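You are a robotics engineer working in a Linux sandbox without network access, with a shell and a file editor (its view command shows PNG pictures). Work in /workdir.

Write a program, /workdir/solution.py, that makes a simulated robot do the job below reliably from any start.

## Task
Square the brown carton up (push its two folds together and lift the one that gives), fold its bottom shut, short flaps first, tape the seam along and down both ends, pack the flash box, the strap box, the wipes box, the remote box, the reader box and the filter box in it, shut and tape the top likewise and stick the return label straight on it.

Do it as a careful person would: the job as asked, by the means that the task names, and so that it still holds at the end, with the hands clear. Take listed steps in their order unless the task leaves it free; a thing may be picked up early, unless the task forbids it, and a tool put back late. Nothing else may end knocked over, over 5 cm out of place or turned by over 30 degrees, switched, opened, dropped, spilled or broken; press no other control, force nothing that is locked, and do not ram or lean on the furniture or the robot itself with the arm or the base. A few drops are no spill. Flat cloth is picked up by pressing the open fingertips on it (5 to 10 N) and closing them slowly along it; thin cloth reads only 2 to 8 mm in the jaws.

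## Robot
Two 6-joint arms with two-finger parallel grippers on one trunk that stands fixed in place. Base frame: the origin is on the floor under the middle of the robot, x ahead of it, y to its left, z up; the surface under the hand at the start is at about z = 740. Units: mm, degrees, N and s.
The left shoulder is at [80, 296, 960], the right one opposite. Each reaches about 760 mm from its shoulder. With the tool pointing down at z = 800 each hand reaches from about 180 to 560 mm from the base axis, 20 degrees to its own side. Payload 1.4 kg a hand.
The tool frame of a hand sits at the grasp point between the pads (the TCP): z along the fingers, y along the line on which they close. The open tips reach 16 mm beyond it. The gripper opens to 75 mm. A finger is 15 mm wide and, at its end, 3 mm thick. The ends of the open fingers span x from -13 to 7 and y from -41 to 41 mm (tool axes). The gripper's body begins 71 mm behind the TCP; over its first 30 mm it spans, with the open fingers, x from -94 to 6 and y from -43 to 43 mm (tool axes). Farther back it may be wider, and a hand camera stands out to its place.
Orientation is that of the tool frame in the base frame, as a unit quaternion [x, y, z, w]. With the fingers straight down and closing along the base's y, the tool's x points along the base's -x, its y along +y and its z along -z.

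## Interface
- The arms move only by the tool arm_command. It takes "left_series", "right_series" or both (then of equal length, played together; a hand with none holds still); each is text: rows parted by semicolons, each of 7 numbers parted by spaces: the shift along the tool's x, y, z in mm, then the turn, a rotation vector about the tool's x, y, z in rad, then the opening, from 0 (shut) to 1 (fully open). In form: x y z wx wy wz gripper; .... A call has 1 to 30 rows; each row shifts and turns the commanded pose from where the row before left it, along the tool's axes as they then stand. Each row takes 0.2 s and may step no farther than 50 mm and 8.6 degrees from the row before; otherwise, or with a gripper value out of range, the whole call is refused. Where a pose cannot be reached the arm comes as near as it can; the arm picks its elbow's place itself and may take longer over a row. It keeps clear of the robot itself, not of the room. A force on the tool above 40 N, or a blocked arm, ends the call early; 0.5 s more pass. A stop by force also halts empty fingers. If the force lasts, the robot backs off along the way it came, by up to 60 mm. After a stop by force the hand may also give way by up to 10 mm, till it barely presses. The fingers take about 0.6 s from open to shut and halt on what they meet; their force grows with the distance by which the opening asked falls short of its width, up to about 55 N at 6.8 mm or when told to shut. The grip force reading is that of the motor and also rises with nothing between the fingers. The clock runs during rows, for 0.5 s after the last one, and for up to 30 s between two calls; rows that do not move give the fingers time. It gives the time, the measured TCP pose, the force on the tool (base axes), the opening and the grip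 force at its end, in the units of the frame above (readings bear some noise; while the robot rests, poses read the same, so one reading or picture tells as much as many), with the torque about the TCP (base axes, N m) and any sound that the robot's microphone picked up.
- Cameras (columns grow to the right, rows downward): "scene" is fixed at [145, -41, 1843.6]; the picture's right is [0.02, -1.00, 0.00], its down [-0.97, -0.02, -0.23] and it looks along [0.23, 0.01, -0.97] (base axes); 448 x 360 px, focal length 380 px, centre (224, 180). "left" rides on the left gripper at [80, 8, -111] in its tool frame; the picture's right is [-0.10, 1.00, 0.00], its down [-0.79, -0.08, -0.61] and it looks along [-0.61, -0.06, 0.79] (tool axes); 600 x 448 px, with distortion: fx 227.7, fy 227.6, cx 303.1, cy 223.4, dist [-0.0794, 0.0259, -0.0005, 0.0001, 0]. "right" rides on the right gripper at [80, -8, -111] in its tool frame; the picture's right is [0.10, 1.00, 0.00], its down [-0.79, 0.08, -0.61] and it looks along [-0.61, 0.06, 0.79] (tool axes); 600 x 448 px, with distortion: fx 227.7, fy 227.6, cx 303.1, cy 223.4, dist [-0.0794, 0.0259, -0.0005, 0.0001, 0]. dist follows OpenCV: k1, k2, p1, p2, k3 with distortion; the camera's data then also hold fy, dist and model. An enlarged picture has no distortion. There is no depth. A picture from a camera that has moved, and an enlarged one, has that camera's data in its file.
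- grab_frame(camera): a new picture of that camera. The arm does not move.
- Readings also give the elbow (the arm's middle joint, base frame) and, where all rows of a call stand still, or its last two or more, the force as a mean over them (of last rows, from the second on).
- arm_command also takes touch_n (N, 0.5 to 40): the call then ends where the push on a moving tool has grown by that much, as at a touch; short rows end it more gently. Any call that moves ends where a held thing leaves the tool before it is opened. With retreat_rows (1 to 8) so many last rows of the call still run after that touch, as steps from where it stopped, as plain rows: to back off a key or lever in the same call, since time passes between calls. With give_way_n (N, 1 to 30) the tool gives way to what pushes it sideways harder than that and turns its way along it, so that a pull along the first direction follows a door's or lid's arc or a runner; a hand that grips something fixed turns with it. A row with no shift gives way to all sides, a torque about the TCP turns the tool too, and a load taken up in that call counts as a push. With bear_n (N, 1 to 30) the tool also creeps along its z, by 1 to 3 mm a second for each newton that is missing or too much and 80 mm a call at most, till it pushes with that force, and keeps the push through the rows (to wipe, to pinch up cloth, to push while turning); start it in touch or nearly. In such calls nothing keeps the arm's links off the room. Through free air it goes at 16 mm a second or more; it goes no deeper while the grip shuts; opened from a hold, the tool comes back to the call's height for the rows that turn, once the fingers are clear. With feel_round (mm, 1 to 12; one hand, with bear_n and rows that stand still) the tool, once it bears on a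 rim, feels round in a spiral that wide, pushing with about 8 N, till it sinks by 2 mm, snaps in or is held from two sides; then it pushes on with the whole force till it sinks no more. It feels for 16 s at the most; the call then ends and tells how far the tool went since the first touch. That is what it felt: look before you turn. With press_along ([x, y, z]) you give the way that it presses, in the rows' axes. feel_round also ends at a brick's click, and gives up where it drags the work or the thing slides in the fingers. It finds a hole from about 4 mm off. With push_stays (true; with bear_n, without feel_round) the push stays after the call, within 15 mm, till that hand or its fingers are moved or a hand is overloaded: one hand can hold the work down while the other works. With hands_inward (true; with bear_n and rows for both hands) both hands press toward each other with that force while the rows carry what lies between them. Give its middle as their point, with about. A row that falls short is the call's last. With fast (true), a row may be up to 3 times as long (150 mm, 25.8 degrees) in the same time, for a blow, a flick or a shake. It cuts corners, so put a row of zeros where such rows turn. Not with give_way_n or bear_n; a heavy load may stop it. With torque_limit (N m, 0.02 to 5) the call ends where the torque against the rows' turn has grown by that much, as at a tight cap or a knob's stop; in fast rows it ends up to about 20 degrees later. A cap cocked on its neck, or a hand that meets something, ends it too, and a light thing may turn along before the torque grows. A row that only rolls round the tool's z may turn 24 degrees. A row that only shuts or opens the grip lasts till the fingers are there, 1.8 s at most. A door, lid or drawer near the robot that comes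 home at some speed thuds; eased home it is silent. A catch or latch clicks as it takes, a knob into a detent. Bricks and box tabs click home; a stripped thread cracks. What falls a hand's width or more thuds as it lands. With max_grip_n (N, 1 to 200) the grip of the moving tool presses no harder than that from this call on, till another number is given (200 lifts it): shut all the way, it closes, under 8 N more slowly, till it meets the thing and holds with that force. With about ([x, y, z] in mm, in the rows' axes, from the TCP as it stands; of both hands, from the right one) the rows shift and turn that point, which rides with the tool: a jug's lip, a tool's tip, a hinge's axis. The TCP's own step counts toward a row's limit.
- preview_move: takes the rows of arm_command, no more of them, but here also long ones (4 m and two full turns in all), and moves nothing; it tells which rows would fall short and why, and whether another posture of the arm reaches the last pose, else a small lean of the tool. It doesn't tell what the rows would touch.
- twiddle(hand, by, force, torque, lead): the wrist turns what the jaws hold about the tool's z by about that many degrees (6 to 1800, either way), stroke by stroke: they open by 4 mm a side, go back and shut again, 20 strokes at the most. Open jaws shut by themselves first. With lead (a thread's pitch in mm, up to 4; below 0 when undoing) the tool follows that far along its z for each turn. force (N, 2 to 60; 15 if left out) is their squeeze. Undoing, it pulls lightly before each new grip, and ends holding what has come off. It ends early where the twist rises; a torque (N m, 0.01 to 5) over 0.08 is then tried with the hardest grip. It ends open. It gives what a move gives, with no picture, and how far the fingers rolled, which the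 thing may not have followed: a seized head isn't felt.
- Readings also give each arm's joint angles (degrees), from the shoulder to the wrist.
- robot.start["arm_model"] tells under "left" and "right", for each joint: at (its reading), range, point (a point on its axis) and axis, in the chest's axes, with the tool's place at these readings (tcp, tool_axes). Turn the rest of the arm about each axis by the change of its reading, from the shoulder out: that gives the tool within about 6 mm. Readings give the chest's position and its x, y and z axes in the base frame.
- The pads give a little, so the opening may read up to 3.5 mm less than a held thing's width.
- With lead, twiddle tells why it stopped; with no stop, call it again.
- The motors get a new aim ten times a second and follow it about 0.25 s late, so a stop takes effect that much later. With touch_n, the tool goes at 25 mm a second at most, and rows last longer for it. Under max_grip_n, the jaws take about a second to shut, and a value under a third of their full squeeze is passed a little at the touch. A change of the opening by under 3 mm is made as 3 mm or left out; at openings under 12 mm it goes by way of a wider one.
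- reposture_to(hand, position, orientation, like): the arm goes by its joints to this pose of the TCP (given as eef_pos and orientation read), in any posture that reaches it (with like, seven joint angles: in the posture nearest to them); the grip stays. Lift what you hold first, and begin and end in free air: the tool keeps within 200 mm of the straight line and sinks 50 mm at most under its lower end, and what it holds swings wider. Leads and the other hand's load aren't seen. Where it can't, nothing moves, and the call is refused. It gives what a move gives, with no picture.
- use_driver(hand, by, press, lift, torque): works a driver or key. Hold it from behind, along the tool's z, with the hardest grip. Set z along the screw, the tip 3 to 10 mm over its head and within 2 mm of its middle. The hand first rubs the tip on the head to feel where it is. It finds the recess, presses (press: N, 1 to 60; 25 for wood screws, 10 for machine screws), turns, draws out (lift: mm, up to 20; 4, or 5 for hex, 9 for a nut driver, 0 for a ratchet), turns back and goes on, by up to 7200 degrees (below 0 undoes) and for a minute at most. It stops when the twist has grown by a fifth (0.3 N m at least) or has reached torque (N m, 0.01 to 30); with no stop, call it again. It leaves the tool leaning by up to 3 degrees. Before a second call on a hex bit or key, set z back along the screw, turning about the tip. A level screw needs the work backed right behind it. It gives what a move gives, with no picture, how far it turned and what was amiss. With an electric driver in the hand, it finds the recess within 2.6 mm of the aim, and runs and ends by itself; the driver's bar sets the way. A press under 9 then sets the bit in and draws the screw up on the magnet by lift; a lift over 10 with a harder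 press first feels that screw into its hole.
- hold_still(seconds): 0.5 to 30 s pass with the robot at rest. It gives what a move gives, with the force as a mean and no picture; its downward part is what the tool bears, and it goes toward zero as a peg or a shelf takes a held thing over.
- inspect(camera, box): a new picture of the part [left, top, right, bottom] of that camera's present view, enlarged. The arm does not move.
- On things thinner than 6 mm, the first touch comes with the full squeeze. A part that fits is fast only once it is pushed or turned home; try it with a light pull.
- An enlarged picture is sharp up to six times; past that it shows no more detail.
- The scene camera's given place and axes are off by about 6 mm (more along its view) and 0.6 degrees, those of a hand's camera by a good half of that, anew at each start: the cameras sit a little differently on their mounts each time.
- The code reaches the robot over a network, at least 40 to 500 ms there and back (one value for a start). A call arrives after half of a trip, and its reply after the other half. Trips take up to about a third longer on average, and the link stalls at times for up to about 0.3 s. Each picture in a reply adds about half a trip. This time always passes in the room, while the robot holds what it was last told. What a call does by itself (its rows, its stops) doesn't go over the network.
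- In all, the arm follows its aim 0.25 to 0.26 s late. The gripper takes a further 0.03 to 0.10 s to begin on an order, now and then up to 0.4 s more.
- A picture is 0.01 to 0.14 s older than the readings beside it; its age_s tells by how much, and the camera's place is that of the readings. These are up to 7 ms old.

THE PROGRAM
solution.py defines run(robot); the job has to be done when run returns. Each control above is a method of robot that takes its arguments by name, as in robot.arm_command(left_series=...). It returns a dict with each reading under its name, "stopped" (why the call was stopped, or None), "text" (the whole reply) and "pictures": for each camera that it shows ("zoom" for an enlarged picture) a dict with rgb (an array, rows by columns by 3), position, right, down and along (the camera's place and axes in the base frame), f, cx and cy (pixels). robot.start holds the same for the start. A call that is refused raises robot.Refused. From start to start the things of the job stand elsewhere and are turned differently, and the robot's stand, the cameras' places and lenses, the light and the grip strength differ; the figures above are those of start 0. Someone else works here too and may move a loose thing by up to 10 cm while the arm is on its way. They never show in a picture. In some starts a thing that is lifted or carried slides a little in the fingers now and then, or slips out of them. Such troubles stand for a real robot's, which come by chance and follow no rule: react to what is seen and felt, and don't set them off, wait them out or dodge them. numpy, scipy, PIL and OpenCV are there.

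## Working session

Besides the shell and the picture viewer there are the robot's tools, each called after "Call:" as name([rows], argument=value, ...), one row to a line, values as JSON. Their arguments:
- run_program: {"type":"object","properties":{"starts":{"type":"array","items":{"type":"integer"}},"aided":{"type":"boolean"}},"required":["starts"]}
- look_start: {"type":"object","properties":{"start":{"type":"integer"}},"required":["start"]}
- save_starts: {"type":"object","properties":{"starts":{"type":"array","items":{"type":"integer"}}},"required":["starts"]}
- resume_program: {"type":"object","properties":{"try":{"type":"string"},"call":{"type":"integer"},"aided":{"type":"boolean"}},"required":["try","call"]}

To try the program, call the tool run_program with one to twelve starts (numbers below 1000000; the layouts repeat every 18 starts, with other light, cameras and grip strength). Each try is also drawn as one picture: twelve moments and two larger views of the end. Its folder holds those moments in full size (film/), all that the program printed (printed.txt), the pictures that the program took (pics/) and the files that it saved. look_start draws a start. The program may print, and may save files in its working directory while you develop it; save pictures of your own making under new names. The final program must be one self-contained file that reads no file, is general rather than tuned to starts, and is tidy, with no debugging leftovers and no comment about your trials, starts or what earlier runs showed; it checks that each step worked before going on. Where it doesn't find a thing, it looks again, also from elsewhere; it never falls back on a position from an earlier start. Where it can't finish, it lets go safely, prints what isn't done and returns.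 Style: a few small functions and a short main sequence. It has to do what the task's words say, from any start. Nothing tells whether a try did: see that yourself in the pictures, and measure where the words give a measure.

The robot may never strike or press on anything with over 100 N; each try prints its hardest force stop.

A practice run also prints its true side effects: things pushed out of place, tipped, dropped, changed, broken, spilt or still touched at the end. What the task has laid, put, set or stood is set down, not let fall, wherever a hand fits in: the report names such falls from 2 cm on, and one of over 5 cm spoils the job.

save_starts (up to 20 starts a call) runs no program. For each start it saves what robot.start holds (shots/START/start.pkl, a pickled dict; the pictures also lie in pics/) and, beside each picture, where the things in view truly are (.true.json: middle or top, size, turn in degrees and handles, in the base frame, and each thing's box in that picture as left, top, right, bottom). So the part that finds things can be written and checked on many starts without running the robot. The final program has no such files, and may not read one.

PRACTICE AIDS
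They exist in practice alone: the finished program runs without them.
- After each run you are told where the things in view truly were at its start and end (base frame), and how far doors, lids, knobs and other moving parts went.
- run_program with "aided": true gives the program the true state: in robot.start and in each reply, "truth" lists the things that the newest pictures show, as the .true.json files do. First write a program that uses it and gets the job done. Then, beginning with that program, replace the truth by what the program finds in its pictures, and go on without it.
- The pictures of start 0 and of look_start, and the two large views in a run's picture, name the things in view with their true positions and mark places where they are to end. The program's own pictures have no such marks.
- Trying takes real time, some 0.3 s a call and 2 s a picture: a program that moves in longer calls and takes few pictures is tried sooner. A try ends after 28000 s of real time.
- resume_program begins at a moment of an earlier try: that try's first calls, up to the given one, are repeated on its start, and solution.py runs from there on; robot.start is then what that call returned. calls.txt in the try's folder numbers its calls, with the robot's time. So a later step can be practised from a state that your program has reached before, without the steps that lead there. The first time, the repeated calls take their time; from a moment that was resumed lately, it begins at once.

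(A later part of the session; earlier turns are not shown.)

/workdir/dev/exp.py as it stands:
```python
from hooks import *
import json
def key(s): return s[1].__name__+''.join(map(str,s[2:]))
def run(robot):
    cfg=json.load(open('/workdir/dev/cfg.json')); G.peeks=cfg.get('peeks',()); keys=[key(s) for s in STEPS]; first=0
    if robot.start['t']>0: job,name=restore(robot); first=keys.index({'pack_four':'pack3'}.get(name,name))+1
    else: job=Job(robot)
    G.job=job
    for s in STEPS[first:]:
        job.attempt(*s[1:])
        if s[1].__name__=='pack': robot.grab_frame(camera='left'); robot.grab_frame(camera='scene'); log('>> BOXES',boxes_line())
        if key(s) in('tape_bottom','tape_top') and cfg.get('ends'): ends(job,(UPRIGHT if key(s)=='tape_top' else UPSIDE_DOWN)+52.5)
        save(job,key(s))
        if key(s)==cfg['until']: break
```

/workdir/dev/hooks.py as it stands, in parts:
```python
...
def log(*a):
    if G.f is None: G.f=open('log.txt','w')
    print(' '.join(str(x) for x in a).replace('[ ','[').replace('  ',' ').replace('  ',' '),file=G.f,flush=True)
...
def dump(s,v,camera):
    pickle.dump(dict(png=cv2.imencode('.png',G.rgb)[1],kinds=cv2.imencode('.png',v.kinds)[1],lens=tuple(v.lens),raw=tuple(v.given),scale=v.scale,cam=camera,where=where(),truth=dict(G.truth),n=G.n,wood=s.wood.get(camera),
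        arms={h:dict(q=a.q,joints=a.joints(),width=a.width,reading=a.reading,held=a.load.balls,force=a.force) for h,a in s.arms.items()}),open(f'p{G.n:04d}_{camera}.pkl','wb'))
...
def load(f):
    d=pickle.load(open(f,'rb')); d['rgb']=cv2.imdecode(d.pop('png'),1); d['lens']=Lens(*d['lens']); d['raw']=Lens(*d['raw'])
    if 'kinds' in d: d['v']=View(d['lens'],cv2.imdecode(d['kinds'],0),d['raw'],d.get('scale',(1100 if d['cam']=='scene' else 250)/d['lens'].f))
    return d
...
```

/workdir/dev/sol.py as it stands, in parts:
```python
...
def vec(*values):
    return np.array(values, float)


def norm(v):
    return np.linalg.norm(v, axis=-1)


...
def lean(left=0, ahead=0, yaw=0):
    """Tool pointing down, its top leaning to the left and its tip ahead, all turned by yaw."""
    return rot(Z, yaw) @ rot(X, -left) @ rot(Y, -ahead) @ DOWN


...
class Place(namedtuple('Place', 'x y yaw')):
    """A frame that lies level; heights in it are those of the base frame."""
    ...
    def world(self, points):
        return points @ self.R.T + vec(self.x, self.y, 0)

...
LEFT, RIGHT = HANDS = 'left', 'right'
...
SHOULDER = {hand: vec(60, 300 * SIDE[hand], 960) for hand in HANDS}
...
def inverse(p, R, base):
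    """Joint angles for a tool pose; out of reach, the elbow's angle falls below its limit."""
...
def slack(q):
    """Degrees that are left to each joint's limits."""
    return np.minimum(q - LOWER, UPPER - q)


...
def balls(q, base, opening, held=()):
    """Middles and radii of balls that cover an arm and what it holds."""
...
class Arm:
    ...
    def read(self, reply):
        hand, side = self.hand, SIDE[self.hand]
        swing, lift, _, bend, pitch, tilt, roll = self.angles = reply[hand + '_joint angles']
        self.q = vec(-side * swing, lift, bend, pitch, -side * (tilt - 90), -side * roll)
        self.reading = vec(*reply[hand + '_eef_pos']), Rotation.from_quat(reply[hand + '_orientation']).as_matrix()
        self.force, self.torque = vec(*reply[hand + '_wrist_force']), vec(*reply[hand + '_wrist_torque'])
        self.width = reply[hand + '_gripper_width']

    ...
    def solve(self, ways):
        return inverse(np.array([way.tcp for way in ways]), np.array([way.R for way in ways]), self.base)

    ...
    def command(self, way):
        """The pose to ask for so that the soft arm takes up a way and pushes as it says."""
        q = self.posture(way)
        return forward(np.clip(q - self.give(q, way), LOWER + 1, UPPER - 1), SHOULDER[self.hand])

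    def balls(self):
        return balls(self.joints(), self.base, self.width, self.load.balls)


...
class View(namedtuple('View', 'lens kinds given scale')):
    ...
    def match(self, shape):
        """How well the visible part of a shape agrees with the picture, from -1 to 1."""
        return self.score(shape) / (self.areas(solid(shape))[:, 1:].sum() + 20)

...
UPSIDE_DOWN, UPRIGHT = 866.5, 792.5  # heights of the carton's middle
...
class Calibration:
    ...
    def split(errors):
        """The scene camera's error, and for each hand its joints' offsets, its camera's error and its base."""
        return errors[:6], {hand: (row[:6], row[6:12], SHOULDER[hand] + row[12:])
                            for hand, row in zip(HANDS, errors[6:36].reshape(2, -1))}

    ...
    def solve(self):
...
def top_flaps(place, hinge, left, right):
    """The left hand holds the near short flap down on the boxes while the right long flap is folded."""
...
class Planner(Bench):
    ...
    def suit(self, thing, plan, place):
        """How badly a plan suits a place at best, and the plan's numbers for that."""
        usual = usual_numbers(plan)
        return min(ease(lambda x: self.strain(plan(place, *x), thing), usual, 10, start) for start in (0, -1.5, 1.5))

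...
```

```bash
cd /workdir; cat src/7_plans.py
```

```text
# ---------------------------------------------------------------- plans
# A plan gives the phases of a step for the place of a thing. A phase holds the ways of one hand or both and their
# pace; the first one is where the hands hover. A plan's numbers with defaults may be varied to suit the arms' reach.

def both(step, ways):
    """A phase for both hands, from a function that gives the ways for a side."""
    return dict(step=step, **{hand: ways(side) for hand, side in SIDE.items()})


SLIDE = 60  # how far the opened carton is shoved to the right, to make room for folding it over


def squaring(place, shear, left, right):
    """The left hand stops one fold, and the right one pushes the other against it, lifts it and folds it over."""
    def stop(y, z, push=0, down=0):
        return Way(flat.at(-10, 185 + y, TABLE + z), lean(44, left, flat.yaw), 0, flat.R @ (0, -push, -down))

    def poke(y, z, push=0, down=0, steeper=0, grip=35):
        return Way(flat.at(-10, y - 185, TABLE + z), lean(steeper - 46, right, flat.yaw), grip,
                   flat.R @ (0, push, -down), vec(6, -grip / 2, 16.5))

    def fold(angle, push, down=0, slide=0):
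        return poke(151 - slide - 150 * cos(angle), 3.5 + 150 * sin(angle), push, down, max(angle - 80, 0) / 2.5)

    wide = 62 if shear > 40 else 35
    inward, height = 150 - 150 * cos(shear), max(150 * sin(shear) - wide / 2 + 9.5, 8.3)
    flat, clear = place.moved(0, -inward / 2), inward - (wide + 10 if shear else 15)
    arc = [at for at in ((2.5, 5, 0), (5, 9, 0), (8, 17, 0), (12, 17, 0), (18, 15, 0), (30, 9, 0), (45, 6, 0),
                         (60, 4, 1), (75, 3.5, 3), (90, 3, 7), (99, 1.5, 12)) if at[0] > shear]
    return (dict(left=[stop(8, 90)], right=[poke(clear, height + 80)]),
            dict(step=10, left=[stop(7, 12), stop(7, 0), stop(7, 0, 0, 4)],
                 right=[poke(clear, 12), poke(clear, 0), poke(clear, 0, 0, 3)]),
            dict(right=[poke(y, height, grip=wide) for y in (clear, inward - 7, inward - 2, inward + 4)]),
            dict(step=6, left=[stop(1, 0, push, 4) for _, push, _ in arc], right=[fold(*at) for at in arc]),
            dict(step=8,
                 left=[stop(14, 8), stop(18, 30), stop(8, 30, 3), stop(8 - SLIDE, 30, 6), stop(8 - SLIDE, 30, 3)],
                 right=[*2 * [fold(99, 1.5, 12)], fold(99, 2, 6), fold(99, 2, 6, SLIDE), fold(100, 1.5, 12, SLIDE)]),
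            dict(left=[stop(30 - SLIDE, 45), stop(175 - SLIDE, 190)]),
            dict(step=8, right=[fold(angle, 0, down, SLIDE) for angle, down in ((110, 11), (122, 8), (136, 6))]),
            dict(step=8, right=[fold(120, 0, 3, SLIDE), fold(105, 0, 1, SLIDE), fold(97, 0, 0, SLIDE).but(12 * Z),
                                fold(90, 0, 0, SLIDE).but(55 * Z)]))


def dragging(place, end, ahead):
    """Both hands press on the flat carton and drag it to end."""
    def press(step, *stops):
        def way(side, at, z, push=0, pull=0):
            line = end.at(0, side * 120, 0) - place.at(0, side * 120, 0)
            return Way(at.at(0, side * 120, TABLE + z), lean(side * 15, ahead, at.yaw / 2), 0,
                       pull * line / max(norm(line), 20) - push * Z)

        return both(step, lambda side: [way(side, *stop) for stop in stops])

    return (press(15, (place, 90)), press(12, (place, 25)), press(6, (place, 7), (place, 7, 7)),
            press(8, *((place.toward(end, u), 7, 7, 2) for u in (.1, .4, .7, 1)), (end, 7), (end, 20)),
            press(15, (end, 90)))


Tipping = namedtuple('Tipping', 'along z far half after angle', defaults=[90])
CARRY = Tipping(0, 840, 100, 111.5, (0, 0, 0), 0)
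SHIFT = Tipping(0, 820, 80, 76.5, (0, 0, 0), 0)
STAND_UP = Tipping(-10, 840, 137, 111.5, (-25, 0, -90))
FIRST_FLIP = Tipping(0, 866, 110, 76.5, (0, 0, 0))
SECOND_FLIP = Tipping(-20, 852, 73, 76.5, (0, 0, 0))


def tipping(kind, place, end, pitch):
    """Both hands hug the carton and turn its near side up, so that it comes to stand at end.

    kind tells the grip's place along the carton and its height, how far the far side lies beyond it, half the
    carton's width, and the carton's place after the turn as seen from the grip.
    """
    def hug(step, *stops):
        return both(step, lambda side: [
            Way(at.at(0, side * (kind.half + out), z), at.R @ rot(Y, -angle) @ rot(X, -side * 27) @ DOWN, 0,
                -side * push * at.R @ Y, vec(-2, -4 * side, 14)) for at, z, angle, out, push in stops])

    start, end = place.moved(kind.along), end.moved(yaw=-kind.after[2]).moved(-kind.after[0])
    level, last = TABLE + kind.far - 2, pitch - kind.angle
    turn = [(start.toward(end, u)._replace(yaw=start.toward(end, min(2 * u, 1)).yaw),
             TABLE + 15 + (kind.z - TABLE) * cos(t) + kind.far * sin(t), pitch - t, 0, 9)
            for u, t in np.linspace((0, 0), (1, kind.angle), 7)]
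    return (hug(15, (start, kind.z + 65, pitch, 40, 0)), hug(15, (start, kind.z, pitch, 22, 0)),
            hug(5, (start, kind.z, pitch, 0, 0), (start, kind.z, pitch, 0, 9)), hug(15, *turn),
            hug(4, (end, level, last, 0, 9), (end, level, last, 0, 0), (end, level, last, 25, 0)),
            hug(15, (end, level + 55, 0, 40, 0)))


def truing(place, twist, ahead):
    """Both hands pinch the upturned carton's short flaps, which sets them twist beyond square to the long walls."""
    def pinch(up, grip):
        return both(10, lambda side: [Way(frame.at(0, side * 110, UPSIDE_DOWN + 108 + up),
                                          lean(0, ahead, frame.yaw + twist), grip, ZERO, ZERO)])

    frame = place.moved(yaw=90)
    return pinch(60, 50), pinch(0, 50), pinch(0, 0), pinch(0, 50), pinch(60, 50)


def short_flaps(place, hinge, deepest, ahead):
    """Each hand folds the short flap on its side in to its deepest angle, and draws out again."""
    frame = place.moved(yaw=90)

    def way(side, angle, off=0, out=62):
        along, normal = vec(0, -side * sin(angle), cos(angle)), vec(0, side * cos(angle), sin(angle))
        R = lean(0, np.interp(angle, (0, 60, 150), (ahead, ahead - 12, 3)), frame.yaw) @ DOWN
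        R = R @ rot(X, -side * np.interp(angle, (0, 80, 150), (45, 30, 18))) @ DOWN @ rot(Z, 90 * side)
        return Way(frame.world(vec(0, side * 110, hinge) + out * along + (1.5 + off) * normal), R, 0,
                   frame.R @ normal * (-3 if angle > 5 and not off else 0))

    return (both(15, lambda side: [way(side, 0, 35, 110)]), both(15, lambda side: [way(side, 0, 22)]),
            both(10, lambda side: [way(side, min(angle, deepest[side])) for angle in range(0, 157, 12)]),
            both(10, lambda side: [way(side, min(angle, deepest[side]), 2) for angle in (125, 105, 85)]
                 + [way(side, 90, 120)]))


def swivelling(hand, place, end, z, ahead):
    """A hand pinches the long flap on its side and drags the carton to end."""
    def pinch(at, up, grip):
        return Way(at.at(0, SIDE[hand] * 76, z + up), lean(0, ahead, at.yaw), grip, ZERO, ZERO)

    return ({hand: [pinch(place, 60, 50)]}, {hand: [pinch(place, 0, 50)], 'step': 10},
            {hand: [pinch(place, 0, 0)], 'max_grip_n': 200},
            {hand: [*(pinch(place.toward(end, k / 8), 3, 0) for k in range(9)), pinch(end, 0, 0)],
             'step': 10, 'turn': 4},
            {hand: [pinch(end, 0, 50)]}, {hand: [pinch(end, 60, 50)]})


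FOLD = 0, 5, 10, 15, 20, 25, 30, 38, 45, 60, 75, 90


def flap_way(place, side, hinge, angle, along=-15, push=0, off=0, out=56):
    """A fingertip on a long flap that stands at an angle, out from its hinge and off its face.

    The right jaws are open, so that their other finger ends against the wall. The left tool leans ever more, to get
    under the tape gun's way.
    """
    normal = vec(0, side * cos(angle), sin(angle))
    point = vec(along, side * 74, hinge) + out * vec(0, -side * sin(angle), cos(angle)) + (1.5 + off) * normal
    late = np.interp(angle, (30, 75), (0, 1))
    axes, grip = ((lean(22 + 33 * late, 28 - 28 * late, place.yaw + 10 + 20 * late), 0) if side > 0
                  else (lean(-28, 8, place.yaw), 62))
    return Way(place.world(point), axes, grip, -push * place.R @ normal, vec(-2, -side * (3 + grip / 2), 16))


def flap_pushes(start):
    """The angles of a fold with the push that each takes. A flap that has sprung back to start gives more easily."""
    return [(angle, np.interp(angle, (start, 90), (0, 6.5)) if start else 6.5) for angle in FOLD]


def flap_fold(place, side, hinge, start=0):
    """Ways that hover beside a long flap, come up to it and fold it shut."""
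    def way(angle, **more):
        return flap_way(place, side, hinge, angle, np.interp(angle, (45, 80), (-15, -15 - 18 * side)), **more)

    fold = [way(angle, push=push, out=np.interp(angle, (15, 60), (58, 58 + 3 * side)))
            for angle, push in flap_pushes(start)]
    return [way(0, off=40, out=115)], [way(0, off=22), way(0, off=2)], fold


def pin_way(place, top, along, across, push, up=0, drag=0):
    """The left fingertip on the shut flaps, leaning well to the left."""
    return Way(place.at(along, across, top + up), lean(59, 0, place.yaw + 22), 0, place.R @ (drag, 0, -push),
               vec(-2, -3, 16))


def pinning(place, hinge):
    """The left hand slides over the seam, to hold both shut flaps, and the right one leaves."""
    return (dict(step=5, left=[pin_way(place, hinge + 2, -40, *stop) for stop in ((11, 5), (-14, 3), (-14, 12))]),
            dict(right=[flap_way(place, -1, hinge, 90, 3, off=off, out=out) for off, out in ((5, 52), (90, 10))]))


def holding(place, hinge, *_):
    """The left hand comes down on flaps that are shut already."""
    return [dict(step=8, left=[pin_way(place, hinge + 2, -40, -14, *stop)]) for stop in ((0, 90), (0, 20), (12, 0))]


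def second_flap(place, hinge, start):
    """The right hand holds its long flap shut, and the carton with it, while the left one folds the other flap."""
    _, near, fold = flap_fold(place, 1, hinge, start)
    hold = [flap_hold(place, hinge, push * cos(angle)) for angle, push in flap_pushes(start)]
    return dict(step=10, left=near), dict(step=8, left=fold, right=hold), *pinning(place, hinge)


def flap_hold(place, hinge, push=0):
    return flap_way(place, -1, hinge, 90, 3).but(force=place.R @ (0, push, -14))


def bottom_flaps(place, hinge, left, right):
    """The left hand backs the empty carton up, low on its own long flap, while the right one is folded."""
    def back(push=0, off=0):
        return flap_way(place, 1, hinge, 0, push=push, off=off, out=30)

    hover, near, fold = flap_fold(place, -1, hinge, right)
    return (dict(left=flap_fold(place, 1, hinge)[0], right=hover),
            dict(step=10, left=[back(off=22), back(off=2)], right=near),
            dict(step=8, left=[back(push * cos(angle)) for angle, push in flap_pushes(right)], right=fold),
            dict(step=8, left=[back(off=10)], right=[flap_hold(place, hinge)]),
            *second_flap(place, hinge, left))


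def top_flaps(place, hinge, left, right):
    """The left hand holds the near short flap down on the boxes while the right long flap is folded."""
    def press(along, z, *force):
        return Way(place.at(along, 28, hinge + z), lean(-4, 25, place.yaw), 0, place.R @ (force or ZERO))

    if right:
        return bottom_flaps(place, hinge, left, right)
    (hover, near, fold), (beside,) = flap_fold(place, -1, hinge), flap_fold(place, 1, hinge)[0]
    return (dict(left=[press(-58, 110)], right=hover),
            dict(left=[press(-58, 60)]),
            dict(step=8, left=[press(-58, 32), press(-52, 2, 0, 0, -3), press(-50, -17, 0, 0, -13)]),
            dict(step=10, right=near),
            dict(step=8, left=(len(fold) + 1) * [press(-50, -17, 0, -4, -13)], right=fold + [flap_hold(place, hinge)]),
            dict(step=12, left=[press(-52, 7), press(-70, 120), beside.but(25 * Z), beside]),
            *second_flap(place, hinge, left))


FROM_BEHIND = Grasp(vec(50, 0, 767), lean(0, 15) @ rot(Z, 180))  # leaves the camera over the gun's head, for taping


def from_front(ahead):
    return Grasp(vec(45, 0, 767), lean(0, ahead))


def from_above(box, ahead):
    length, _, height = box_size(box)
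    return Grasp(vec(max(length / 2 - 35, 0), 0, 744 + max(height - 4, 22)), lean(0, ahead))


def picking(hand, thing, grasp, place):
    """Hovers over a thing, goes down, grips it and lifts it."""
    def ways(grip, *stops):
        return [Way(place.world(grasp.p + (-back, 0, up)), place.R @ grasp.R, grip, ZERO, ZERO) for back, up in stops]

    wide, back = np.clip(thing.freight.width + 24, 60, 75), 45 * grasp.R[0, 2]
    return ({hand: ways(wide, (back, 80))}, {hand: ways(wide, (0, 35), (0, 0)), 'step': 12},
            {hand: ways(0, (0, 0)), 'max_grip_n': thing.freight.squeeze},
            {hand: ways(0, (0, 30), (back, 90)), 'step': 12})


END = 121.5  # how far the roller's axis is from the carton's middle when it rolls on an end


def stroke(place, top, grasp, play=0):
    """Rolls tape up the far end, along the seam and down the near end, and cuts it; the left hand holds the carton.

    play tells by how much the roller lags behind its readings once it has been pushed.
    """
    def gun(along, up, steep, push=0, down=0):
        axes = place.R @ rot(Y, steep) @ rot(X, 90)
        return grasp.way(ROLLER, place.at(along, 0, top + up), axes, 0, place.R @ (push, 0, -down))

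    def over(along, up, steep, down=0):
        return gun(along - play * sin(steep), up - play * cos(steep), steep, 0, down)

    def pin(*numbers, **more):
        return pin_way(place, top, *numbers, **more)

    return (dict(left=[pin(-40, -14, 12)], right=[gun(158, 12, 78)]),
            dict(right=[gun(150, -15, 80), gun(140, -41, 82)]),
            dict(step=4, left=[pin(-40, -14, 12), pin(-40, -14, 12, drag=5)],
                 right=[gun(127, -41, 82), gun(END, -41, 82, -9)]),
            dict(step=4, left=[pin(-40, -14, 12, drag=5), *5 * [pin(-40, -14, 12)]],
                 right=[gun(END, -8, 82, -9), over(124, 16, 80), over(98, 18, 76), over(98, 11.5, 76, 7),
                        over(60, 11.5, 68, 7), over(30, 11.5, 58, 7)]),
            dict(step=10, left=[pin(-40, -14, 0, 12), pin(-20, 50, 0, 12), pin(-20, 50, 12)]),
            dict(step=4, left=5 * [pin(-20, 50, 12)] + 2 * [pin(-20, 50, 20, drag=-5)],
                 right=[over(-40, 11.5, 50, 7), over(-100, 11.5, 42, 7), over(-104, 14, 42), over(-126, 14, 40),
                        gun(-126 - play / 2, -25, 38), gun(-END, -29, 38, 9), gun(-END, -56, 38, 9)]),
            dict(turn=1.5, right=[gun(-END, -56, 52, 9)]),
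            dict(step=5, left=[pin(-20, 50, 12)], right=[gun(-140, -48, 52)]),
            dict(left=[pin(-20, 50, 0, 5), pin(-20, 110, 0, 70)], right=[gun(-150, -30, 52), gun(-150, 50, 50)]))


# a box's place across the carton's far half and the floor under it; how far the hand leans ahead to take it,
# and ahead and aside to set it down
Berth = namedtuple('Berth', 'across floor take ahead aside')
BERTHS = [Berth(28, 748, 28, 32, 17), Berth(-27, 748, 28, 32, 17), Berth(-36, 780, 14, 26, 13),
          Berth(42, 788, 14, 26, 13), Berth(31, 748, 20, 27, 17), Berth(-29, 748, 20, 27, 17)]


def box_drop(box, berth, place, grasp):
    """Lowers a box between the flaps to its berth, and leaves it there.

    The hand keeps farther ahead while its camera passes the near flap than when its body comes down to the far one.
    """
    def ways(grip):
        stops = (5, 0, 985), (6, 0, 865), (5, .3, 832), (0, 1, max(level + 12, 812)), (0, 1, level)
        return [Way(place.at(min(4 + 1.6 * ahead + early, farthest), berth.across * share, z),
                    lean(-np.sign(berth.across) * berth.aside * share, max(ahead, (z - 845) / 5), place.yaw), grip,
                    ZERO, ZERO) for early, share, z in stops]

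    length, width, height = box_size(box)
    taken, up = grasp.ahead, grasp.p[2] - 744
    ahead = np.clip(berth.ahead, taken - 8, taken + 14)
    farthest = 97 - length / 2 + grasp.p[0] - (up - height / 2) * sin(ahead - taken)
    level = berth.floor + up + 6 + length / 4 * abs(sin(ahead - taken))
    return (dict(left=ways(0)[:1]), dict(step=10, left=ways(0)[1:]), dict(left=ways(width + 8)[-1:]),
            dict(left=ways(width + 8)[-2::-1]))


def label_axes(yaw, pitch):
    """The tool pointing along yaw and down by pitch, with one finger above the other and the camera on the left."""
    return rot(Z, yaw) @ rot(Y, pitch) @ np.column_stack([Y, Z, X])


def label_pick(feeder, pitch=25):
    """Slips the jaws over the label's free end, lifts it into line with them, grips it and peels it off the feeder."""
    def ways(grip, *stops):
        return [Way(feeder.at(along, 0, z), label_axes(feeder.yaw, pitch), grip, ZERO, 17 * Z) for along, z in stops]

    pinch = vec(-22 - 18 * cos(pitch), 816 + 18 * sin(pitch))
    return (dict(right=ways(34, (-72, 890))), dict(step=10, right=ways(34, (-72, 822), (-42, 814))),
            dict(step=5, right=ways(34, pinch)), dict(right=ways(0, pinch), max_grip_n=200),
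            dict(step=8, right=ways(0, pinch + (-20, 15), pinch + (-20, 50), pinch + (-5, 130))))


LABEL_GRASP = Grasp(ZERO, label_axes(0, 0))


def label_spot(place):
    return place.moved(0, -31)


def label_stick(place, grasp=LABEL_GRASP):
    """The right hand lays the label down from its far end on, and the left one holds it and presses it on."""
    def lay(along, up, grip=0):
        return grasp.way(17 * X, spot.at(along, 0, top + up), spot.R @ rot(Y, 28), grip)

    def dab(along, across, up, push=0):
        return Way(spot.at(along, across, top + up), lean(40, 10, place.yaw), 0, -push * Z, vec(-2, -3, 16))

    spot, top = label_spot(place), UPRIGHT + 53
    dabs = [dab(along, across, *stop) for along in (44, 15, -15, -44) for across in (-20, 20)
            for stop in ((12, 0), (2, 0), (0, 8), (12, 0))]
    return (dict(right=[lay(-28, 120)], left=[dab(35, 130, 100)]), dict(step=10, right=[lay(-28, 80)]),
            dict(step=3, right=[lay(-28, 62), lay(-35, 45), lay(-43, 25), lay(-47, 6)]),
            dict(step=8, left=[dab(32, 0, 50), dab(32, 0, 2), dab(32, 0, 0, 8)]), dict(right=[lay(-47, 8, 11)]),
            dict(step=4, right=[lay(-75, 15, 11), lay(-83, 50, 11)]),
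            dict(step=8, left=[dab(32, 0, 12), *dabs, dab(-44, 40, 70)]))
```

```bash
cd /workdir; for s in 112 30; do sed -n '/=== shut_top/,$p' runs/138_start$s/log.txt | grep -v travel | sed 's/  */ /g' | cut -c1-420 | head -34 | tail -26; echo; done
```

```text
#621 t=1152.3 seal/shut_long_flaps/swivel l p[491.2 62.6 889.7] e[0.3 1.2 -2.7] F[1.9 0.6 3.3] w2.6 q[-31 20 108 3 -6 -6] 
#622 t=1153.6 seal/shut_long_flaps/swivel l p[492.6 61.8 890.2] e[1.7 0.3 -2.2] F[0.7 -0.7 1.3] w50.2 q[-31 20 108 2 -6 -7] 
#623 t=1155.3 seal/shut_long_flaps/swivel l p[492.7 61.4 942.6] e[1.7 -0. -9.8] F[-0.3 0.2 -0.3] w50.2 q[-31 16 100 15 -6 -7] 
@623 seal/shut_long_flaps/swivel carton [450. -4. -22.] 
@626 shut_long_flaps/swivel/find carton [446.5 -2. -23.8] fbf=90 ltf=65 lw=88 rtf=91 in[458. -4. 748.] -24.0
@627 shut_long_flaps/approach/find carton [445.5 -2. -23.8] in[458. -4. 748.] -24.0
@633 shut_long_flaps/approach/find carton [445.5 -0.5 -24.8] lbf=90 ltf=65 lw=88 rtf=91 in[458. -4. 748.] -24.0
#634 t=1173.5 seal/shut_long_flaps/approach l p[405. 49.7 950. ] e[0.4 0.5 -3. ] F[0.3 -1. 1.2] w0.0 q[-40 19 87 46 -10 -13] 
#634 t=1173.5 seal/shut_long_flaps/approach r p[384.8 -96.2 957.1] e[1.2 3. -0.9] F[1.6 0.1 -0.1] w61.7 q[17 1 115 36 -14 50] 
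#635 t=1176.3 seal/shut_long_flaps/approach l p[406.9 49.6 903.5] e[2.3 0.4 0.5] F[-0.5 -0.3 0. ] w0.0 q[-40 20 96 36 -10 -12] 
#640 t=1182.1 tape_top/seal/shut_long_flaps l p[406.4 47. 824.8] e[-5.4 1.1 -1.2] F[-1.6 1. 16.4] w0.0 q[-40 28 103 23 -9 -12] 
#641 t=1184.8 tape_top/seal/shut_long_flaps r p[397.3 -64.5 898.6] e[-2.1 0.1 -0.4] F[-1.7 -1.2 -1. ] w61.4 q[22 10 120 21 -13 54] 
#642 t=1187.2 tape_top/seal/shut_long_flaps l p[404.9 43.8 824.9] e[0. 0. -0.] F[-1.2 2.7 15.1] w0.0 q[-40 28 103 23 -9 -12] {'right hand out of reach, approached as far as the arm can': 'row 8 (row 8: the arm would meet the other arm; short by 6.0 mm and 1.0 degrees)'} 
#642 t=1187.2 tape_top/seal/shut_long_flaps r p[393. -72.8 880.1] e[0. -0. 0.] F[-3. -5.8 2.3] w61.1 q[24 13 116 21 -12 56] 
FAIL do:1541 < shut_long_flaps:1795 < seal:1804 < tape_top:1961 < attempt:1980 a hand was stopped
>> btf=22 fbf=90 lbf=90 ltf=109 lw=88 in[458. -4. 748.] -24.0
#644 t=1188.6 recover l p[412.5 45.2 828.2] e[7.7 1.4 3.4] F[2.1 0.2 2. ] w9.9 q[-39 27 103 21 -9 -12] 
#645 t=1191.4 recover l p[394.5 45.8 951.7] e[-0.8 -1. -6.1] F[-0.2 0.3 -0.4] w9.9 q[-40 18 86 48 -7 -12] 
#646 t=1192.3 recover r p[399.8 -61.7 883.9] e[-0.4 -0.3 -1.2] F[-0.1 0.3 0.4] w71.3 q[25 13 115 19 -11 57] 
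#647 t=1195.0 recover r p[392.6 -68.4 1012.1] e[1. 2.7 -4.3] F[0.1 -0.2 0.1] w71.6 q[24 6 94 48 -12 57] 
%653 form/examine/find scores [[36666], [30004], [30336], [36525]]
%654 examine/find/seek scores [[36907], [30183], [30398], [36618]]
@654 form/examine/find carton [457.1 26.5 -21. ] front[497. 97. 792.] -21.0
%659 shut_long_flaps/form/examine scores [[36109, 63982], [29669, 42261], [29185, 38075], [35335, 58361]]
@659 shut_long_flaps/form/examine carton [457.6 24. -21. ] 
@661 shut_long_flaps/swivel/find carton [456.6 27.5 -21. ] bbf=90 btf=8 lbf=90 ltf=65 lw=88 rtf=91 front[497. 97. 792.] -21.0

#641 t=1218.0 seal/shut_long_flaps/swivel l p[490.8 54.9 888. ] e[-0.1 -6.2 -4.4] F[-0.6 0.7 3.2] w2.6 q[-31 23 105 8 -6 -5] 
#642 t=1219.3 seal/shut_long_flaps/swivel l p[491.6 56.4 888.1] e[0.7 -4.8 -4.3] F[0.5 0.3 0.1] w50.4 q[-31 23 105 8 -7 -6] 
#643 t=1221.1 seal/shut_long_flaps/swivel l p[492.1 58.1 943.2] e[1.2 -3.1 -9.2] F[-0.1 0.7 -1.4] w50.4 q[-31 19 97 20 -7 -6] 
@643 seal/shut_long_flaps/swivel carton [450. -4.2 -22. ] 
@646 shut_long_flaps/swivel/find carton [444. -14.2 -24. ] fbf=90 ltf=65 lw=88 rtf=92 in[447. -9. 748.] -25.0
@647 shut_long_flaps/approach/find carton [444. -13.7 -23.8] in[447. -9. 748.] -25.0
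@653 shut_long_flaps/approach/find carton [444. -10.7 -26.2] fbf=90 lbf=90 ltf=65 lw=88 rtf=92 in[447. -9. 748.] -25.0
#654 t=1240.0 seal/shut_long_flaps/approach l p[407.6 39.1 947.7] e[3.2 -0.9 -5.3] F[0.2 -0.2 0.7] w0.0 q[-40 23 82 52 -11 -10] 
#654 t=1240.0 seal/shut_long_flaps/approach r p[380.1 -104.1 957.6] e[0.6 3.6 -0.4] F[0. -0.5 0.9] w61.7 q[17 1 115 39 -13 51] 
#655 t=1242.8 seal/shut_long_flaps/approach l p[405.7 39. 903.2] e[1.3 -1.1 0.2] F[0.7 -0.1 0.5] w0.0 q[-40 24 92 41 -11 -10] 
#660 t=1248.8 tape_top/seal/shut_long_flaps l p[405. 38.7 826.8] e[-6.5 2.2 0.8] F[-1.8 0.6 18.1] w0.0 q[-40 31 99 29 -10 -10] 
#661 t=1251.6 tape_top/seal/shut_long_flaps r p[393.3 -75. 897.4] e[-2.9 -1.4 -1.6] F[-2.3 -1.2 -0.1] w61.7 q[21 10 119 26 -12 55] 
#662 t=1254.1 tape_top/seal/shut_long_flaps l p[402.9 35.7 826.8] e[0. 0. -0.] F[-0.4 3.4 17.1] w0.0 q[-40 30 99 28 -10 -10] {'right hand out of reach, approached as far as the arm can': 'row 8 (row 8: the arm would meet the other arm; short by 5.0 mm and 1.0 degrees)'} 
#662 t=1254.1 tape_top/seal/shut_long_flaps r p[388.8 -82.8 881.3] e[-0. -0. 0.] F[-4.1 -6.1 2.2] w61.3 q[24 13 116 26 -11 56] 
FAIL do:1541 < shut_long_flaps:1795 < seal:1804 < tape_top:1961 < attempt:1980 a hand was stopped
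>> bbf=90 btf=21 fbf=90 lbf=90 ltf=109 lw=88 in[447. -9. 748.] -25.0
#664 t=1255.6 recover l p[409.4 39.4 831. ] e[6.5 3.7 4.3] F[1.8 1.6 1.8] w9.8 q[-40 30 99 28 -11 -9] 
#665 t=1258.4 recover l p[394.9 40.9 953.9] e[1.5 2.1 -5.8] F[-1.9 1.7 -1. ] w10.0 q[-40 23 81 55 -10 -10] 
#666 t=1259.8 recover r p[393.6 -76.1 882.5] e[-3.5 -2.3 -3.3] F[0.2 -0.3 0.2] w71.6 q[24 13 116 24 -11 57] 
#667 t=1262.6 recover r p[385.1 -81.6 1010.4] e[-3.2 1.7 -6.8] F[-2.3 -0.5 -1.2] w71.6 q[24 7 93 53 -11 56] 
%673 form/examine/find scores [[50591], [39654], [37804], [39638]]
%674 examine/find/seek scores [[50349], [40021], [38243], [39807]]
@674 form/examine/find carton [455. 15.3 -21.8] in[458. 16. 748.] -23.0
%679 shut_long_flaps/form/examine scores [[49032, 83617], [38841, 55345], [36869, 58473], [38559, 76401]]
@679 shut_long_flaps/form/examine carton [453. 13.3 -20.2] 
@681 shut_long_flaps/swivel/find carton [455. 15.3 -21.5] bbf=90 btf=8 lbf=90 ltf=65 lw=88 rtf=91 in[458. 16. 748.] -23.0
```

```bash
cd /workdir; cat > /tmp/g.py <<'E'
from hooks import *
import re
def rows(f):
    L=open(f).read().split('\n'); last={}
    for k,l in enumerate(L):
        m=re.match(r'#(\d+) t=\S+ (\S+) ([lr]) p.* w([\d.]+) q\[([^\]]*)\](.*)',l)
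        if m:
            last[m[3]]=(vec(*m[5].split()),float(m[4]))
            nxt=L[k+1].startswith('#'+m[1]+' ')
            if len(last)==2 and not nxt: yield int(m[1]),m[2],last['l'],last['r'],'would meet' in l or 'would meet' in L[k-1]
out=[]
for f in sorted(glob.glob('/workdir/runs/1[23]*_start*/log.txt')):
    best=None
    for n,w,(ql,wl),(qr,wr),bad in rows(f):
        if 'shut_long' not in w and not bad: continue
        a,ra=balls(ql,SHOULDER[LEFT],wl); b,rb=balls(qr,SHOULDER[RIGHT],wr)
        D=norm(a[:,None]-b[None])-ra[:,None]-rb[None]
        g=[D[:7,:7].min(),D[:7,7:].min(),D[7:,:7].min(),D[7:15,7:15].min()]
        ix=np.unravel_index(D[:15,:15].argmin(),(15,15))
        if bad: print('BAD',f.split('/')[3],n,w,np.round(g),ix,ql,qr)
        elif 'tape_top' in w and (best is None or min(g[:3])<min(best[0][:3])): best=g,n,ix,ql,qr
    if best: out.append((min(best[0][:3]),f.split('/')[3],np.round(best[0]),*best[1:]))
for o in sorted(out,key=lambda o:o[0])[:14]: print(*o[1:])
E
cd dev; PYTHONPATH=.:$PYTHONPATH python3 /tmp/g.py | sed 's/np.int64//g; s/  */ /g'
```

```text
BAD 128_start25 549 approach/hover/travel [63. 52. 99. 19.] ((10), (9)) [ -9. 7. 130. 45. 57. -3.] [ 54. 51. 38. 76. -1. -25.]
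BAD 138_start112 642 tape_top/seal/shut_long_flaps [ 80. 52. 122. 50.] ((10), (7)) [-40. 28. 103. 23. -9. -12.] [ 24. 13. 116. 21. -12. 56.]
BAD 138_start112 758 tape_top/seal/shut_long_flaps [ 77. 38. 119. 39.] ((10), (7)) [-39. 28. 101. 25. -9. -15.] [ 24. 17. 110. 19. -16. 53.]
BAD 138_start114 654 tape_top/seal/shut_long_flaps [ 78. 56. 120. 53.] ((10), (7)) [-43. 33. 94. 28. -11. -17.] [ 19. 12. 116. 26. -12. 46.]
BAD 138_start114 706 tape_top/seal/shut_long_flaps [ 86. 58. 128. 58.] ((10), (7)) [-42. 33. 94. 29. -13. -20.] [ 18. 17. 110. 28. -15. 41.]
BAD 138_start114 768 tape_top/seal/shut_long_flaps [ 86. 59. 127. 56.] ((10), (7)) [-42. 33. 94. 29. -13. -20.] [ 18. 18. 109. 28. -15. 40.]
BAD 138_start114 848 tape_top/seal/shut_long_flaps [ 90. 58. 132. 59.] ((10), (7)) [-42. 32. 95. 29. -13. -20.] [ 18. 17. 109. 28. -15. 41.]
BAD 138_start210 27 calibrate/finger_shots/travel [361. 501. 431. 571.] ((5), (0)) [-49. -9. 138. 54. -58. -17.] [-104. -8. 110. 72. 0. 0.]
BAD 138_start30 662 tape_top/seal/shut_long_flaps [ 74. 59. 117. 55.] ((10), (7)) [-40. 30. 99. 28. -10. -10.] [ 24. 13. 116. 26. -11. 56.]
BAD 138_start30 714 tape_top/seal/shut_long_flaps [ 87. 50. 133. 59.] ((5), (7)) [-39. 30. 99. 29. -11. -14.] [ 22. 18. 108. 27. -15. 51.]
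BAD 138_start30 766 tape_top/seal/shut_long_flaps [ 79. 49. 126. 55.] ((5), (7)) [-38. 30. 100. 28. -11. -13.] [ 24. 19. 108. 27. -14. 53.]
BAD 138_start30 818 tape_top/seal/shut_long_flaps [ 80. 41. 130. 53.] ((5), (7)) [-39. 30. 99. 30. -12. -15.] [ 23. 19. 107. 26. -16. 50.]
129_start34 [49. 72. 71. 26.] 625 ((10), (7)) [-38. 28. 103. 28. -8. -9.] [ 28. 29. 106. 23. -11. 54.]
128_start20 [50. 71. 75. 29.] 678 ((10), (7)) [-39. 29. 102. 28. -8. -12.] [ 27. 27. 108. 24. -9. 58.]
129_start43 [50. 78. 68. 29.] 662 ((10), (7)) [-33. 25. 107. 27. -6. -6.] [ 32. 32. 102. 22. -10. 61.]
129_start46 [51. 82. 63. 28.] 676 ((10), (7)) [-30. 19. 116. 19. -5. -8.] [36. 34. 98. 22. -7. 60.]
127_start30 [51. 67. 74. 22.] 687 ((10), (7)) [-39. 30. 100. 28. -9. -9.] [ 26. 28. 107. 21. -12. 58.]
138_start210 [52. 68. 76. 25.] 770 ((10), (7)) [-41. 30. 100. 29. -10. -12.] [ 25. 26. 111. 19. -13. 56.]
128_start22 [53. 70. 67. 18.] 655 ((10), (7)) [-39. 27. 104. 22. -8. -11.] [ 27. 27. 108. 19. -13. 58.]
129_start26 [53. 68. 73. 20.] 655 ((10), (7)) [-37. 24. 109. 23. -7. -8.] [ 30. 28. 107. 18. -12. 60.]
138_start115 [53. 76. 76. 33.] 666 ((10), (7)) [-33. 25. 108. 27. -6. -7.] [ 32. 31. 103. 22. -9. 60.]
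129_start42 [55. 74. 69. 24.] 650 ((10), (7)) [-43. 32. 96. 27. -11. -16.] [ 22. 26. 110. 22. -13. 50.]
128_start31 [58. 71. 77. 25.] 697 ((10), (7)) [-36. 24. 109. 22. -8. -8.] [ 30. 27. 109. 15. -13. 60.]
129_start35 [58. 74. 73. 27.] 687 ((10), (7)) [-35. 22. 112. 20. -8. -9.] [ 31. 32. 100. 24. -10. 60.]
138_start112 [62. 58. 88. 21.] 726 ((10), (7)) [-39. 28. 102. 25. -9. -14.] [ 25. 27. 104. 22. -16. 55.]
129_start69 [59. 83. 66. 27.] 678 ((10), (7)) [-36. 23. 110. 20. -6. -7.] [ 30. 30. 105. 20. -11. 60.]
```

```bash
cd /workdir; cat > /tmp/g2.py <<'E'
from hooks import *
import re,hooks
hooks.log=lambda *a:None
def cases():
    for f in sorted(glob.glob('/workdir/runs/1[23][789]_start*/log.txt')):
        d=os.path.dirname(f)
        if not os.path.exists(d+'/s_shut_top.pk'): continue
        L=open(f).read().split('=== shut_top')[1].split('\n'); place=None
        for l in L:
            m=re.match(r'@\d+ \S*approach/find carton \[([^\]]*)\]',l)
            if m: place=Place(*map(float,m[1].split()))
            if 'tape_top/seal/shut_long' in l: break
        bad=any('would meet' in l for l in L)
        yield d.split('/')[-1],pickle.load(open(d+'/s_shut_top.pk','rb'))['job'],place,bad
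def cmdq(arm,ways): return np.array([inverse(*arm.command(w),SHOULDER[arm.hand]) for w in ways])
def gaps(job,phase):
    a,ra=balls(cmdq(job.left,phase['left']),SHOULDER[LEFT],0); b,rb=balls(cmdq(job.right,phase['right']),SHOULDER[RIGHT],62)
    return norm(a[:,:,None]-b[:,None])-ra[:,None]-rb[None]
if __name__=='__main__':
  out=[]
  for name,job,place,bad in cases():
    D=gaps(job,top_flaps(place,UPRIGHT+50.5,0,0)[4])
    out.append((name,bad,vec(*place),D))
  pickle.dump(out,open('/tmp/g2.pk','wb'))
  B=np.array([o[3].min(0) for o in out if o[1]]); P=np.array([o[3].min(0) for o in out if not o[1]])
  print(len(B),len(P))
  sep=P.min(0)-B.max(0)
  for i,j in sorted(np.ndindex(sep.shape),key=lambda k:-sep[k]):
    if B[:,i,j].max()<70: print(i,j,'sep %.1f'%sep[i,j],B[:,i,j],np.sort(P[:,i,j])[:5]); 
    if sep[i,j]<-7: break
  for o in sorted(out,key=lambda o:o[3][:,:7,7:].min())[:12]: D=o[3]; print(o[:3],D[:,:7,7:].min((1,2)).round(),np.unravel_index(D[:,:7,7:].argmin(),D[:,:7,7:].shape))
E
cd dev; PYTHONPATH=.:$PYTHONPATH python3 /tmp/g2.py | sed 's/np.int64//g; s/  */ /g' | head -50
```

```text
3 27
5 12 sep -2.2 [66.5 66.1 68. ] [65.7 66.3 67.6 68.6 68.9]
6 12 sep -3.5 [61. 63.9 61.9] [60.4 62.2 62.3 63. 63.2]
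5 13 sep -3.9 [62. 58.8 62.3] [58.5 60.7 62.9 63.6 64.1]
5 8 sep -4.4 [60. 56.8 58.1] [55.7 58.2 59.2 59.3 59.8]
11 12 sep -5.0 [62.9 66.3 67.4] [62.5 65.8 66. 66.1 66.4]
6 7 sep -5.0 [65.8 63.5 63.7] [60.9 61.4 62.4 63.9 64.6]
11 17 sep -5.3 [45.8 43.8 47.2] [41.9 42.3 42.9 44.6 45.7]
11 7 sep -5.3 [59.8 57.2 62.1] [56.8 58.6 59.9 60.5 62.1]
5 5 sep -5.6 [57.4 53.1 54.2] [51.8 52.5 54.3 54.8 56. ]
10 16 sep -5.6 [ 6.9 7. 10.2] [4.6 4.9 5.8 5.8 6.1]
5 7 sep -5.7 [24.6 20. 22.2] [19. 22.2 22.6 23.1 23.7]
5 14 sep -6.5 [60.3 54.1 59.8] [53.9 58.5 60.5 61. 61.7]
9 17 sep -6.6 [39.8 39.3 45. ] [38.4 38.6 41.9 42.6 43. ]
8 16 sep -6.7 [54. 51.7 57.3] [50.6 50.8 51.3 53. 53.5]
9 16 sep -6.9 [31. 33.5 36.6] [29.7 31.9 32.1 32.6 32.7]
10 13 sep -6.9 [62.2 64.4 68.6] [61.7 62.4 63.1 63.6 63.7]
('138_start117', False, array([490.1, -7.6, -24.9])) [14. 11. 10. 9. 7. 5. 4. 5. 8. 25. 44. 59. 93.] ((6), (5), (10))
('129_start27', False, array([482.6, -3.1, -25.5])) [15. 12. 10. 9. 8. 6. 5. 6. 9. 26. 44. 60. 94.] ((6), (5), (10))
('138_start30', True, array([444. , -10.7, -26.2])) [20. 18. 15. 12. 11. 10. 11. 13. 18. 32. 47. 63. 95.] ((5), (5), (10))
('127_start30', False, array([449. , -1. , -25.8])) [21. 18. 15. 13. 12. 11. 11. 14. 19. 34. 49. 65. 98.] ((5), (5), (10))
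('129_start42', False, array([448. , -30.6, -25. ])) [18. 16. 13. 12. 11. 11. 12. 16. 20. 32. 48. 64. 90.] ((4), (5), (10))
('128_start31', False, array([442.5, 30.2, -24.5])) [ 19. 17. 16. 14. 12. 11. 12. 14. 18. 37. 53. 69. 104.] ((5), (5), (10))
('138_start210', False, array([446. , -7.2, -24.5])) [21. 18. 15. 13. 12. 11. 12. 15. 20. 33. 49. 65. 95.] ((5), (5), (10))
('138_start114', True, array([446. , -33.2, -25. ])) [20. 17. 15. 13. 13. 13. 14. 18. 21. 33. 49. 66. 90.] ((4), (5), (10))
('128_start22', False, array([447. , 3.9, -25.5])) [ 23. 20. 17. 15. 14. 13. 14. 17. 22. 37. 53. 69. 102.] ((5), (5), (10))
('138_start112', True, array([445.5, -0.5, -24.8])) [ 24. 21. 18. 16. 15. 14. 15. 18. 22. 36. 52. 69. 101.] ((5), (5), (10))
('129_start34', False, array([445.5, 5.1, -24.8])) [ 25. 22. 20. 17. 16. 16. 17. 20. 25. 40. 55. 72. 103.] ((5), (5), (10))
('129_start26', False, array([440.5, 25.5, -24.8])) [ 25. 23. 20. 18. 17. 16. 17. 20. 25. 41. 57. 73. 108.] ((5), (5), (10))
```

```bash
cd /workdir; cat > /tmp/g3.py <<'E'
import sys; sys.path.insert(0,'/tmp')
from g2 import *
C=list(cases())
def mk(extra,yaw=0,fw=0):
  def flap_way(place, side, hinge, angle, along=-15, push=0, off=0, out=56):
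    normal = vec(0, side * cos(angle), sin(angle))
    late = np.interp(angle, (30, 75), (0, 1))
    point = vec(along+(side<0)*fw*(1-late), side * 74, hinge) + out * vec(0, -side * sin(angle), cos(angle)) + (1.5 + off) * normal
    axes, grip = ((lean(22 + 33 * late, 28 - 28 * late, place.yaw + 10 + 20 * late), 0) if side > 0
                  else (lean(-28-extra*(1-late), 8, place.yaw+yaw*(1-late)), 62))
    return Way(place.world(point), axes, grip, -push * place.R @ normal, vec(-2, -side * (3 + grip / 2), 16))
  return flap_way
for extra,yaw,fw in (0,0,0),(10,0,0),(16,0,0),(22,0,0),(16,0,10):
  sol.flap_way=mk(extra,yaw,fw); R=[];S=[]
  for name,job,place,bad in C:
    ph=top_flaps(place,UPRIGHT+50.5,0,0); D=gaps(job,ph[4]); R.append(D)
    S.append([slack(job.right.solve(ph[4]['right'])).min(),job.suit(sol.TO_FOLD,lambda p:top_flaps(p,UPRIGHT+50.5,0,0),place)[0]])
  R=np.array(R);S=np.array(S)
  print(extra,yaw,fw,'link-hand',R[:,:,:7,7:].min((0,2,3)).round(),'5-7',R[:,:,5,7].min().round(),'hand-hand',R[:,:,7:,7:].min((0,2,3)).round(),'slack',S[:,0].min().round(),'cost',np.percentile(S[:,1],[50,100]).round())
sol.flap_way=mk(0)
for k,nm in (7,'second'),(8,'pin'):
  R=[]
  for name,job,place,bad in C:
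    ph=top_flaps(place,UPRIGHT+50.5,0,0); p=dict(ph[k]); 
    p.setdefault('right',ph[7]['right'][-1:]*len(p['left'])); R.append(gaps(job,p))
  R=np.array(R); print(nm,R[:,:,:7,7:].min((0,2,3)).round(),R[:,:,7:,:7].min((0,2,3)).round(),R[:,:,7:15,7:15].min((0,2,3)).round(),R[:,:,7:,7:].min((0,2,3)).round())
E
cd dev; PYTHONPATH=.:$PYTHONPATH python3 /tmp/g3.py | sed 's/np.int64//g; s/  */ /g' | head -50
```

```text
0 0 0 link-hand [14. 11. 10. 9. 7. 5. 4. 5. 8. 25. 44. 59. 90.] 5-7 19.0 hand-hand [24. 20. 17. 14. 11. 9. 5. -1. -3. 6. 15. 21. 46.] slack 48.0 cost [0. 0.]
10 0 0 link-hand [23. 22. 20. 18. 18. 19. 18. 16. 17. 29. 44. 59. 90.] 5-7 32.0 hand-hand [25. 21. 18. 14. 12. 9. 6. 0. -2. 7. 15. 21. 46.] slack 39.0 cost [0. 0.]
16 0 0 link-hand [28. 27. 26. 25. 25. 26. 27. 23. 23. 32. 44. 59. 90.] 5-7 39.0 hand-hand [26. 22. 18. 15. 13. 10. 7. 1. -1. 8. 15. 21. 46.] slack 34.0 cost [0. 0.]
22 0 0 link-hand [32. 31. 31. 31. 31. 32. 34. 30. 29. 34. 44. 59. 90.] 5-7 44.0 hand-hand [26. 23. 19. 16. 14. 11. 8. 2. 0. 9. 15. 21. 46.] slack 29.0 cost [0. 0.]
16 0 10 link-hand [32. 31. 30. 29. 29. 30. 31. 27. 26. 33. 44. 59. 90.] 5-7 41.0 hand-hand [32. 29. 26. 23. 21. 18. 14. 8. 5. 10. 15. 21. 46.] slack 36.0 cost [0. 0.]
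second [219. 215. 210. 205. 200. 196. 192. 193. 195. 198. 207. 212.] [ 98. 96. 94. 92. 89. 86. 84. 91. 98. 116. 136. 149.] [136. 131. 126. 121. 117. 113. 109. 110. 111. 118. 131. 138.] [80. 75. 70. 66. 62. 59. 56. 55. 55. 62. 71. 84.]
pin [215. 194. 184.] [145. 119. 144.] [140. 116. 121.] [79. 51. 73.]
```

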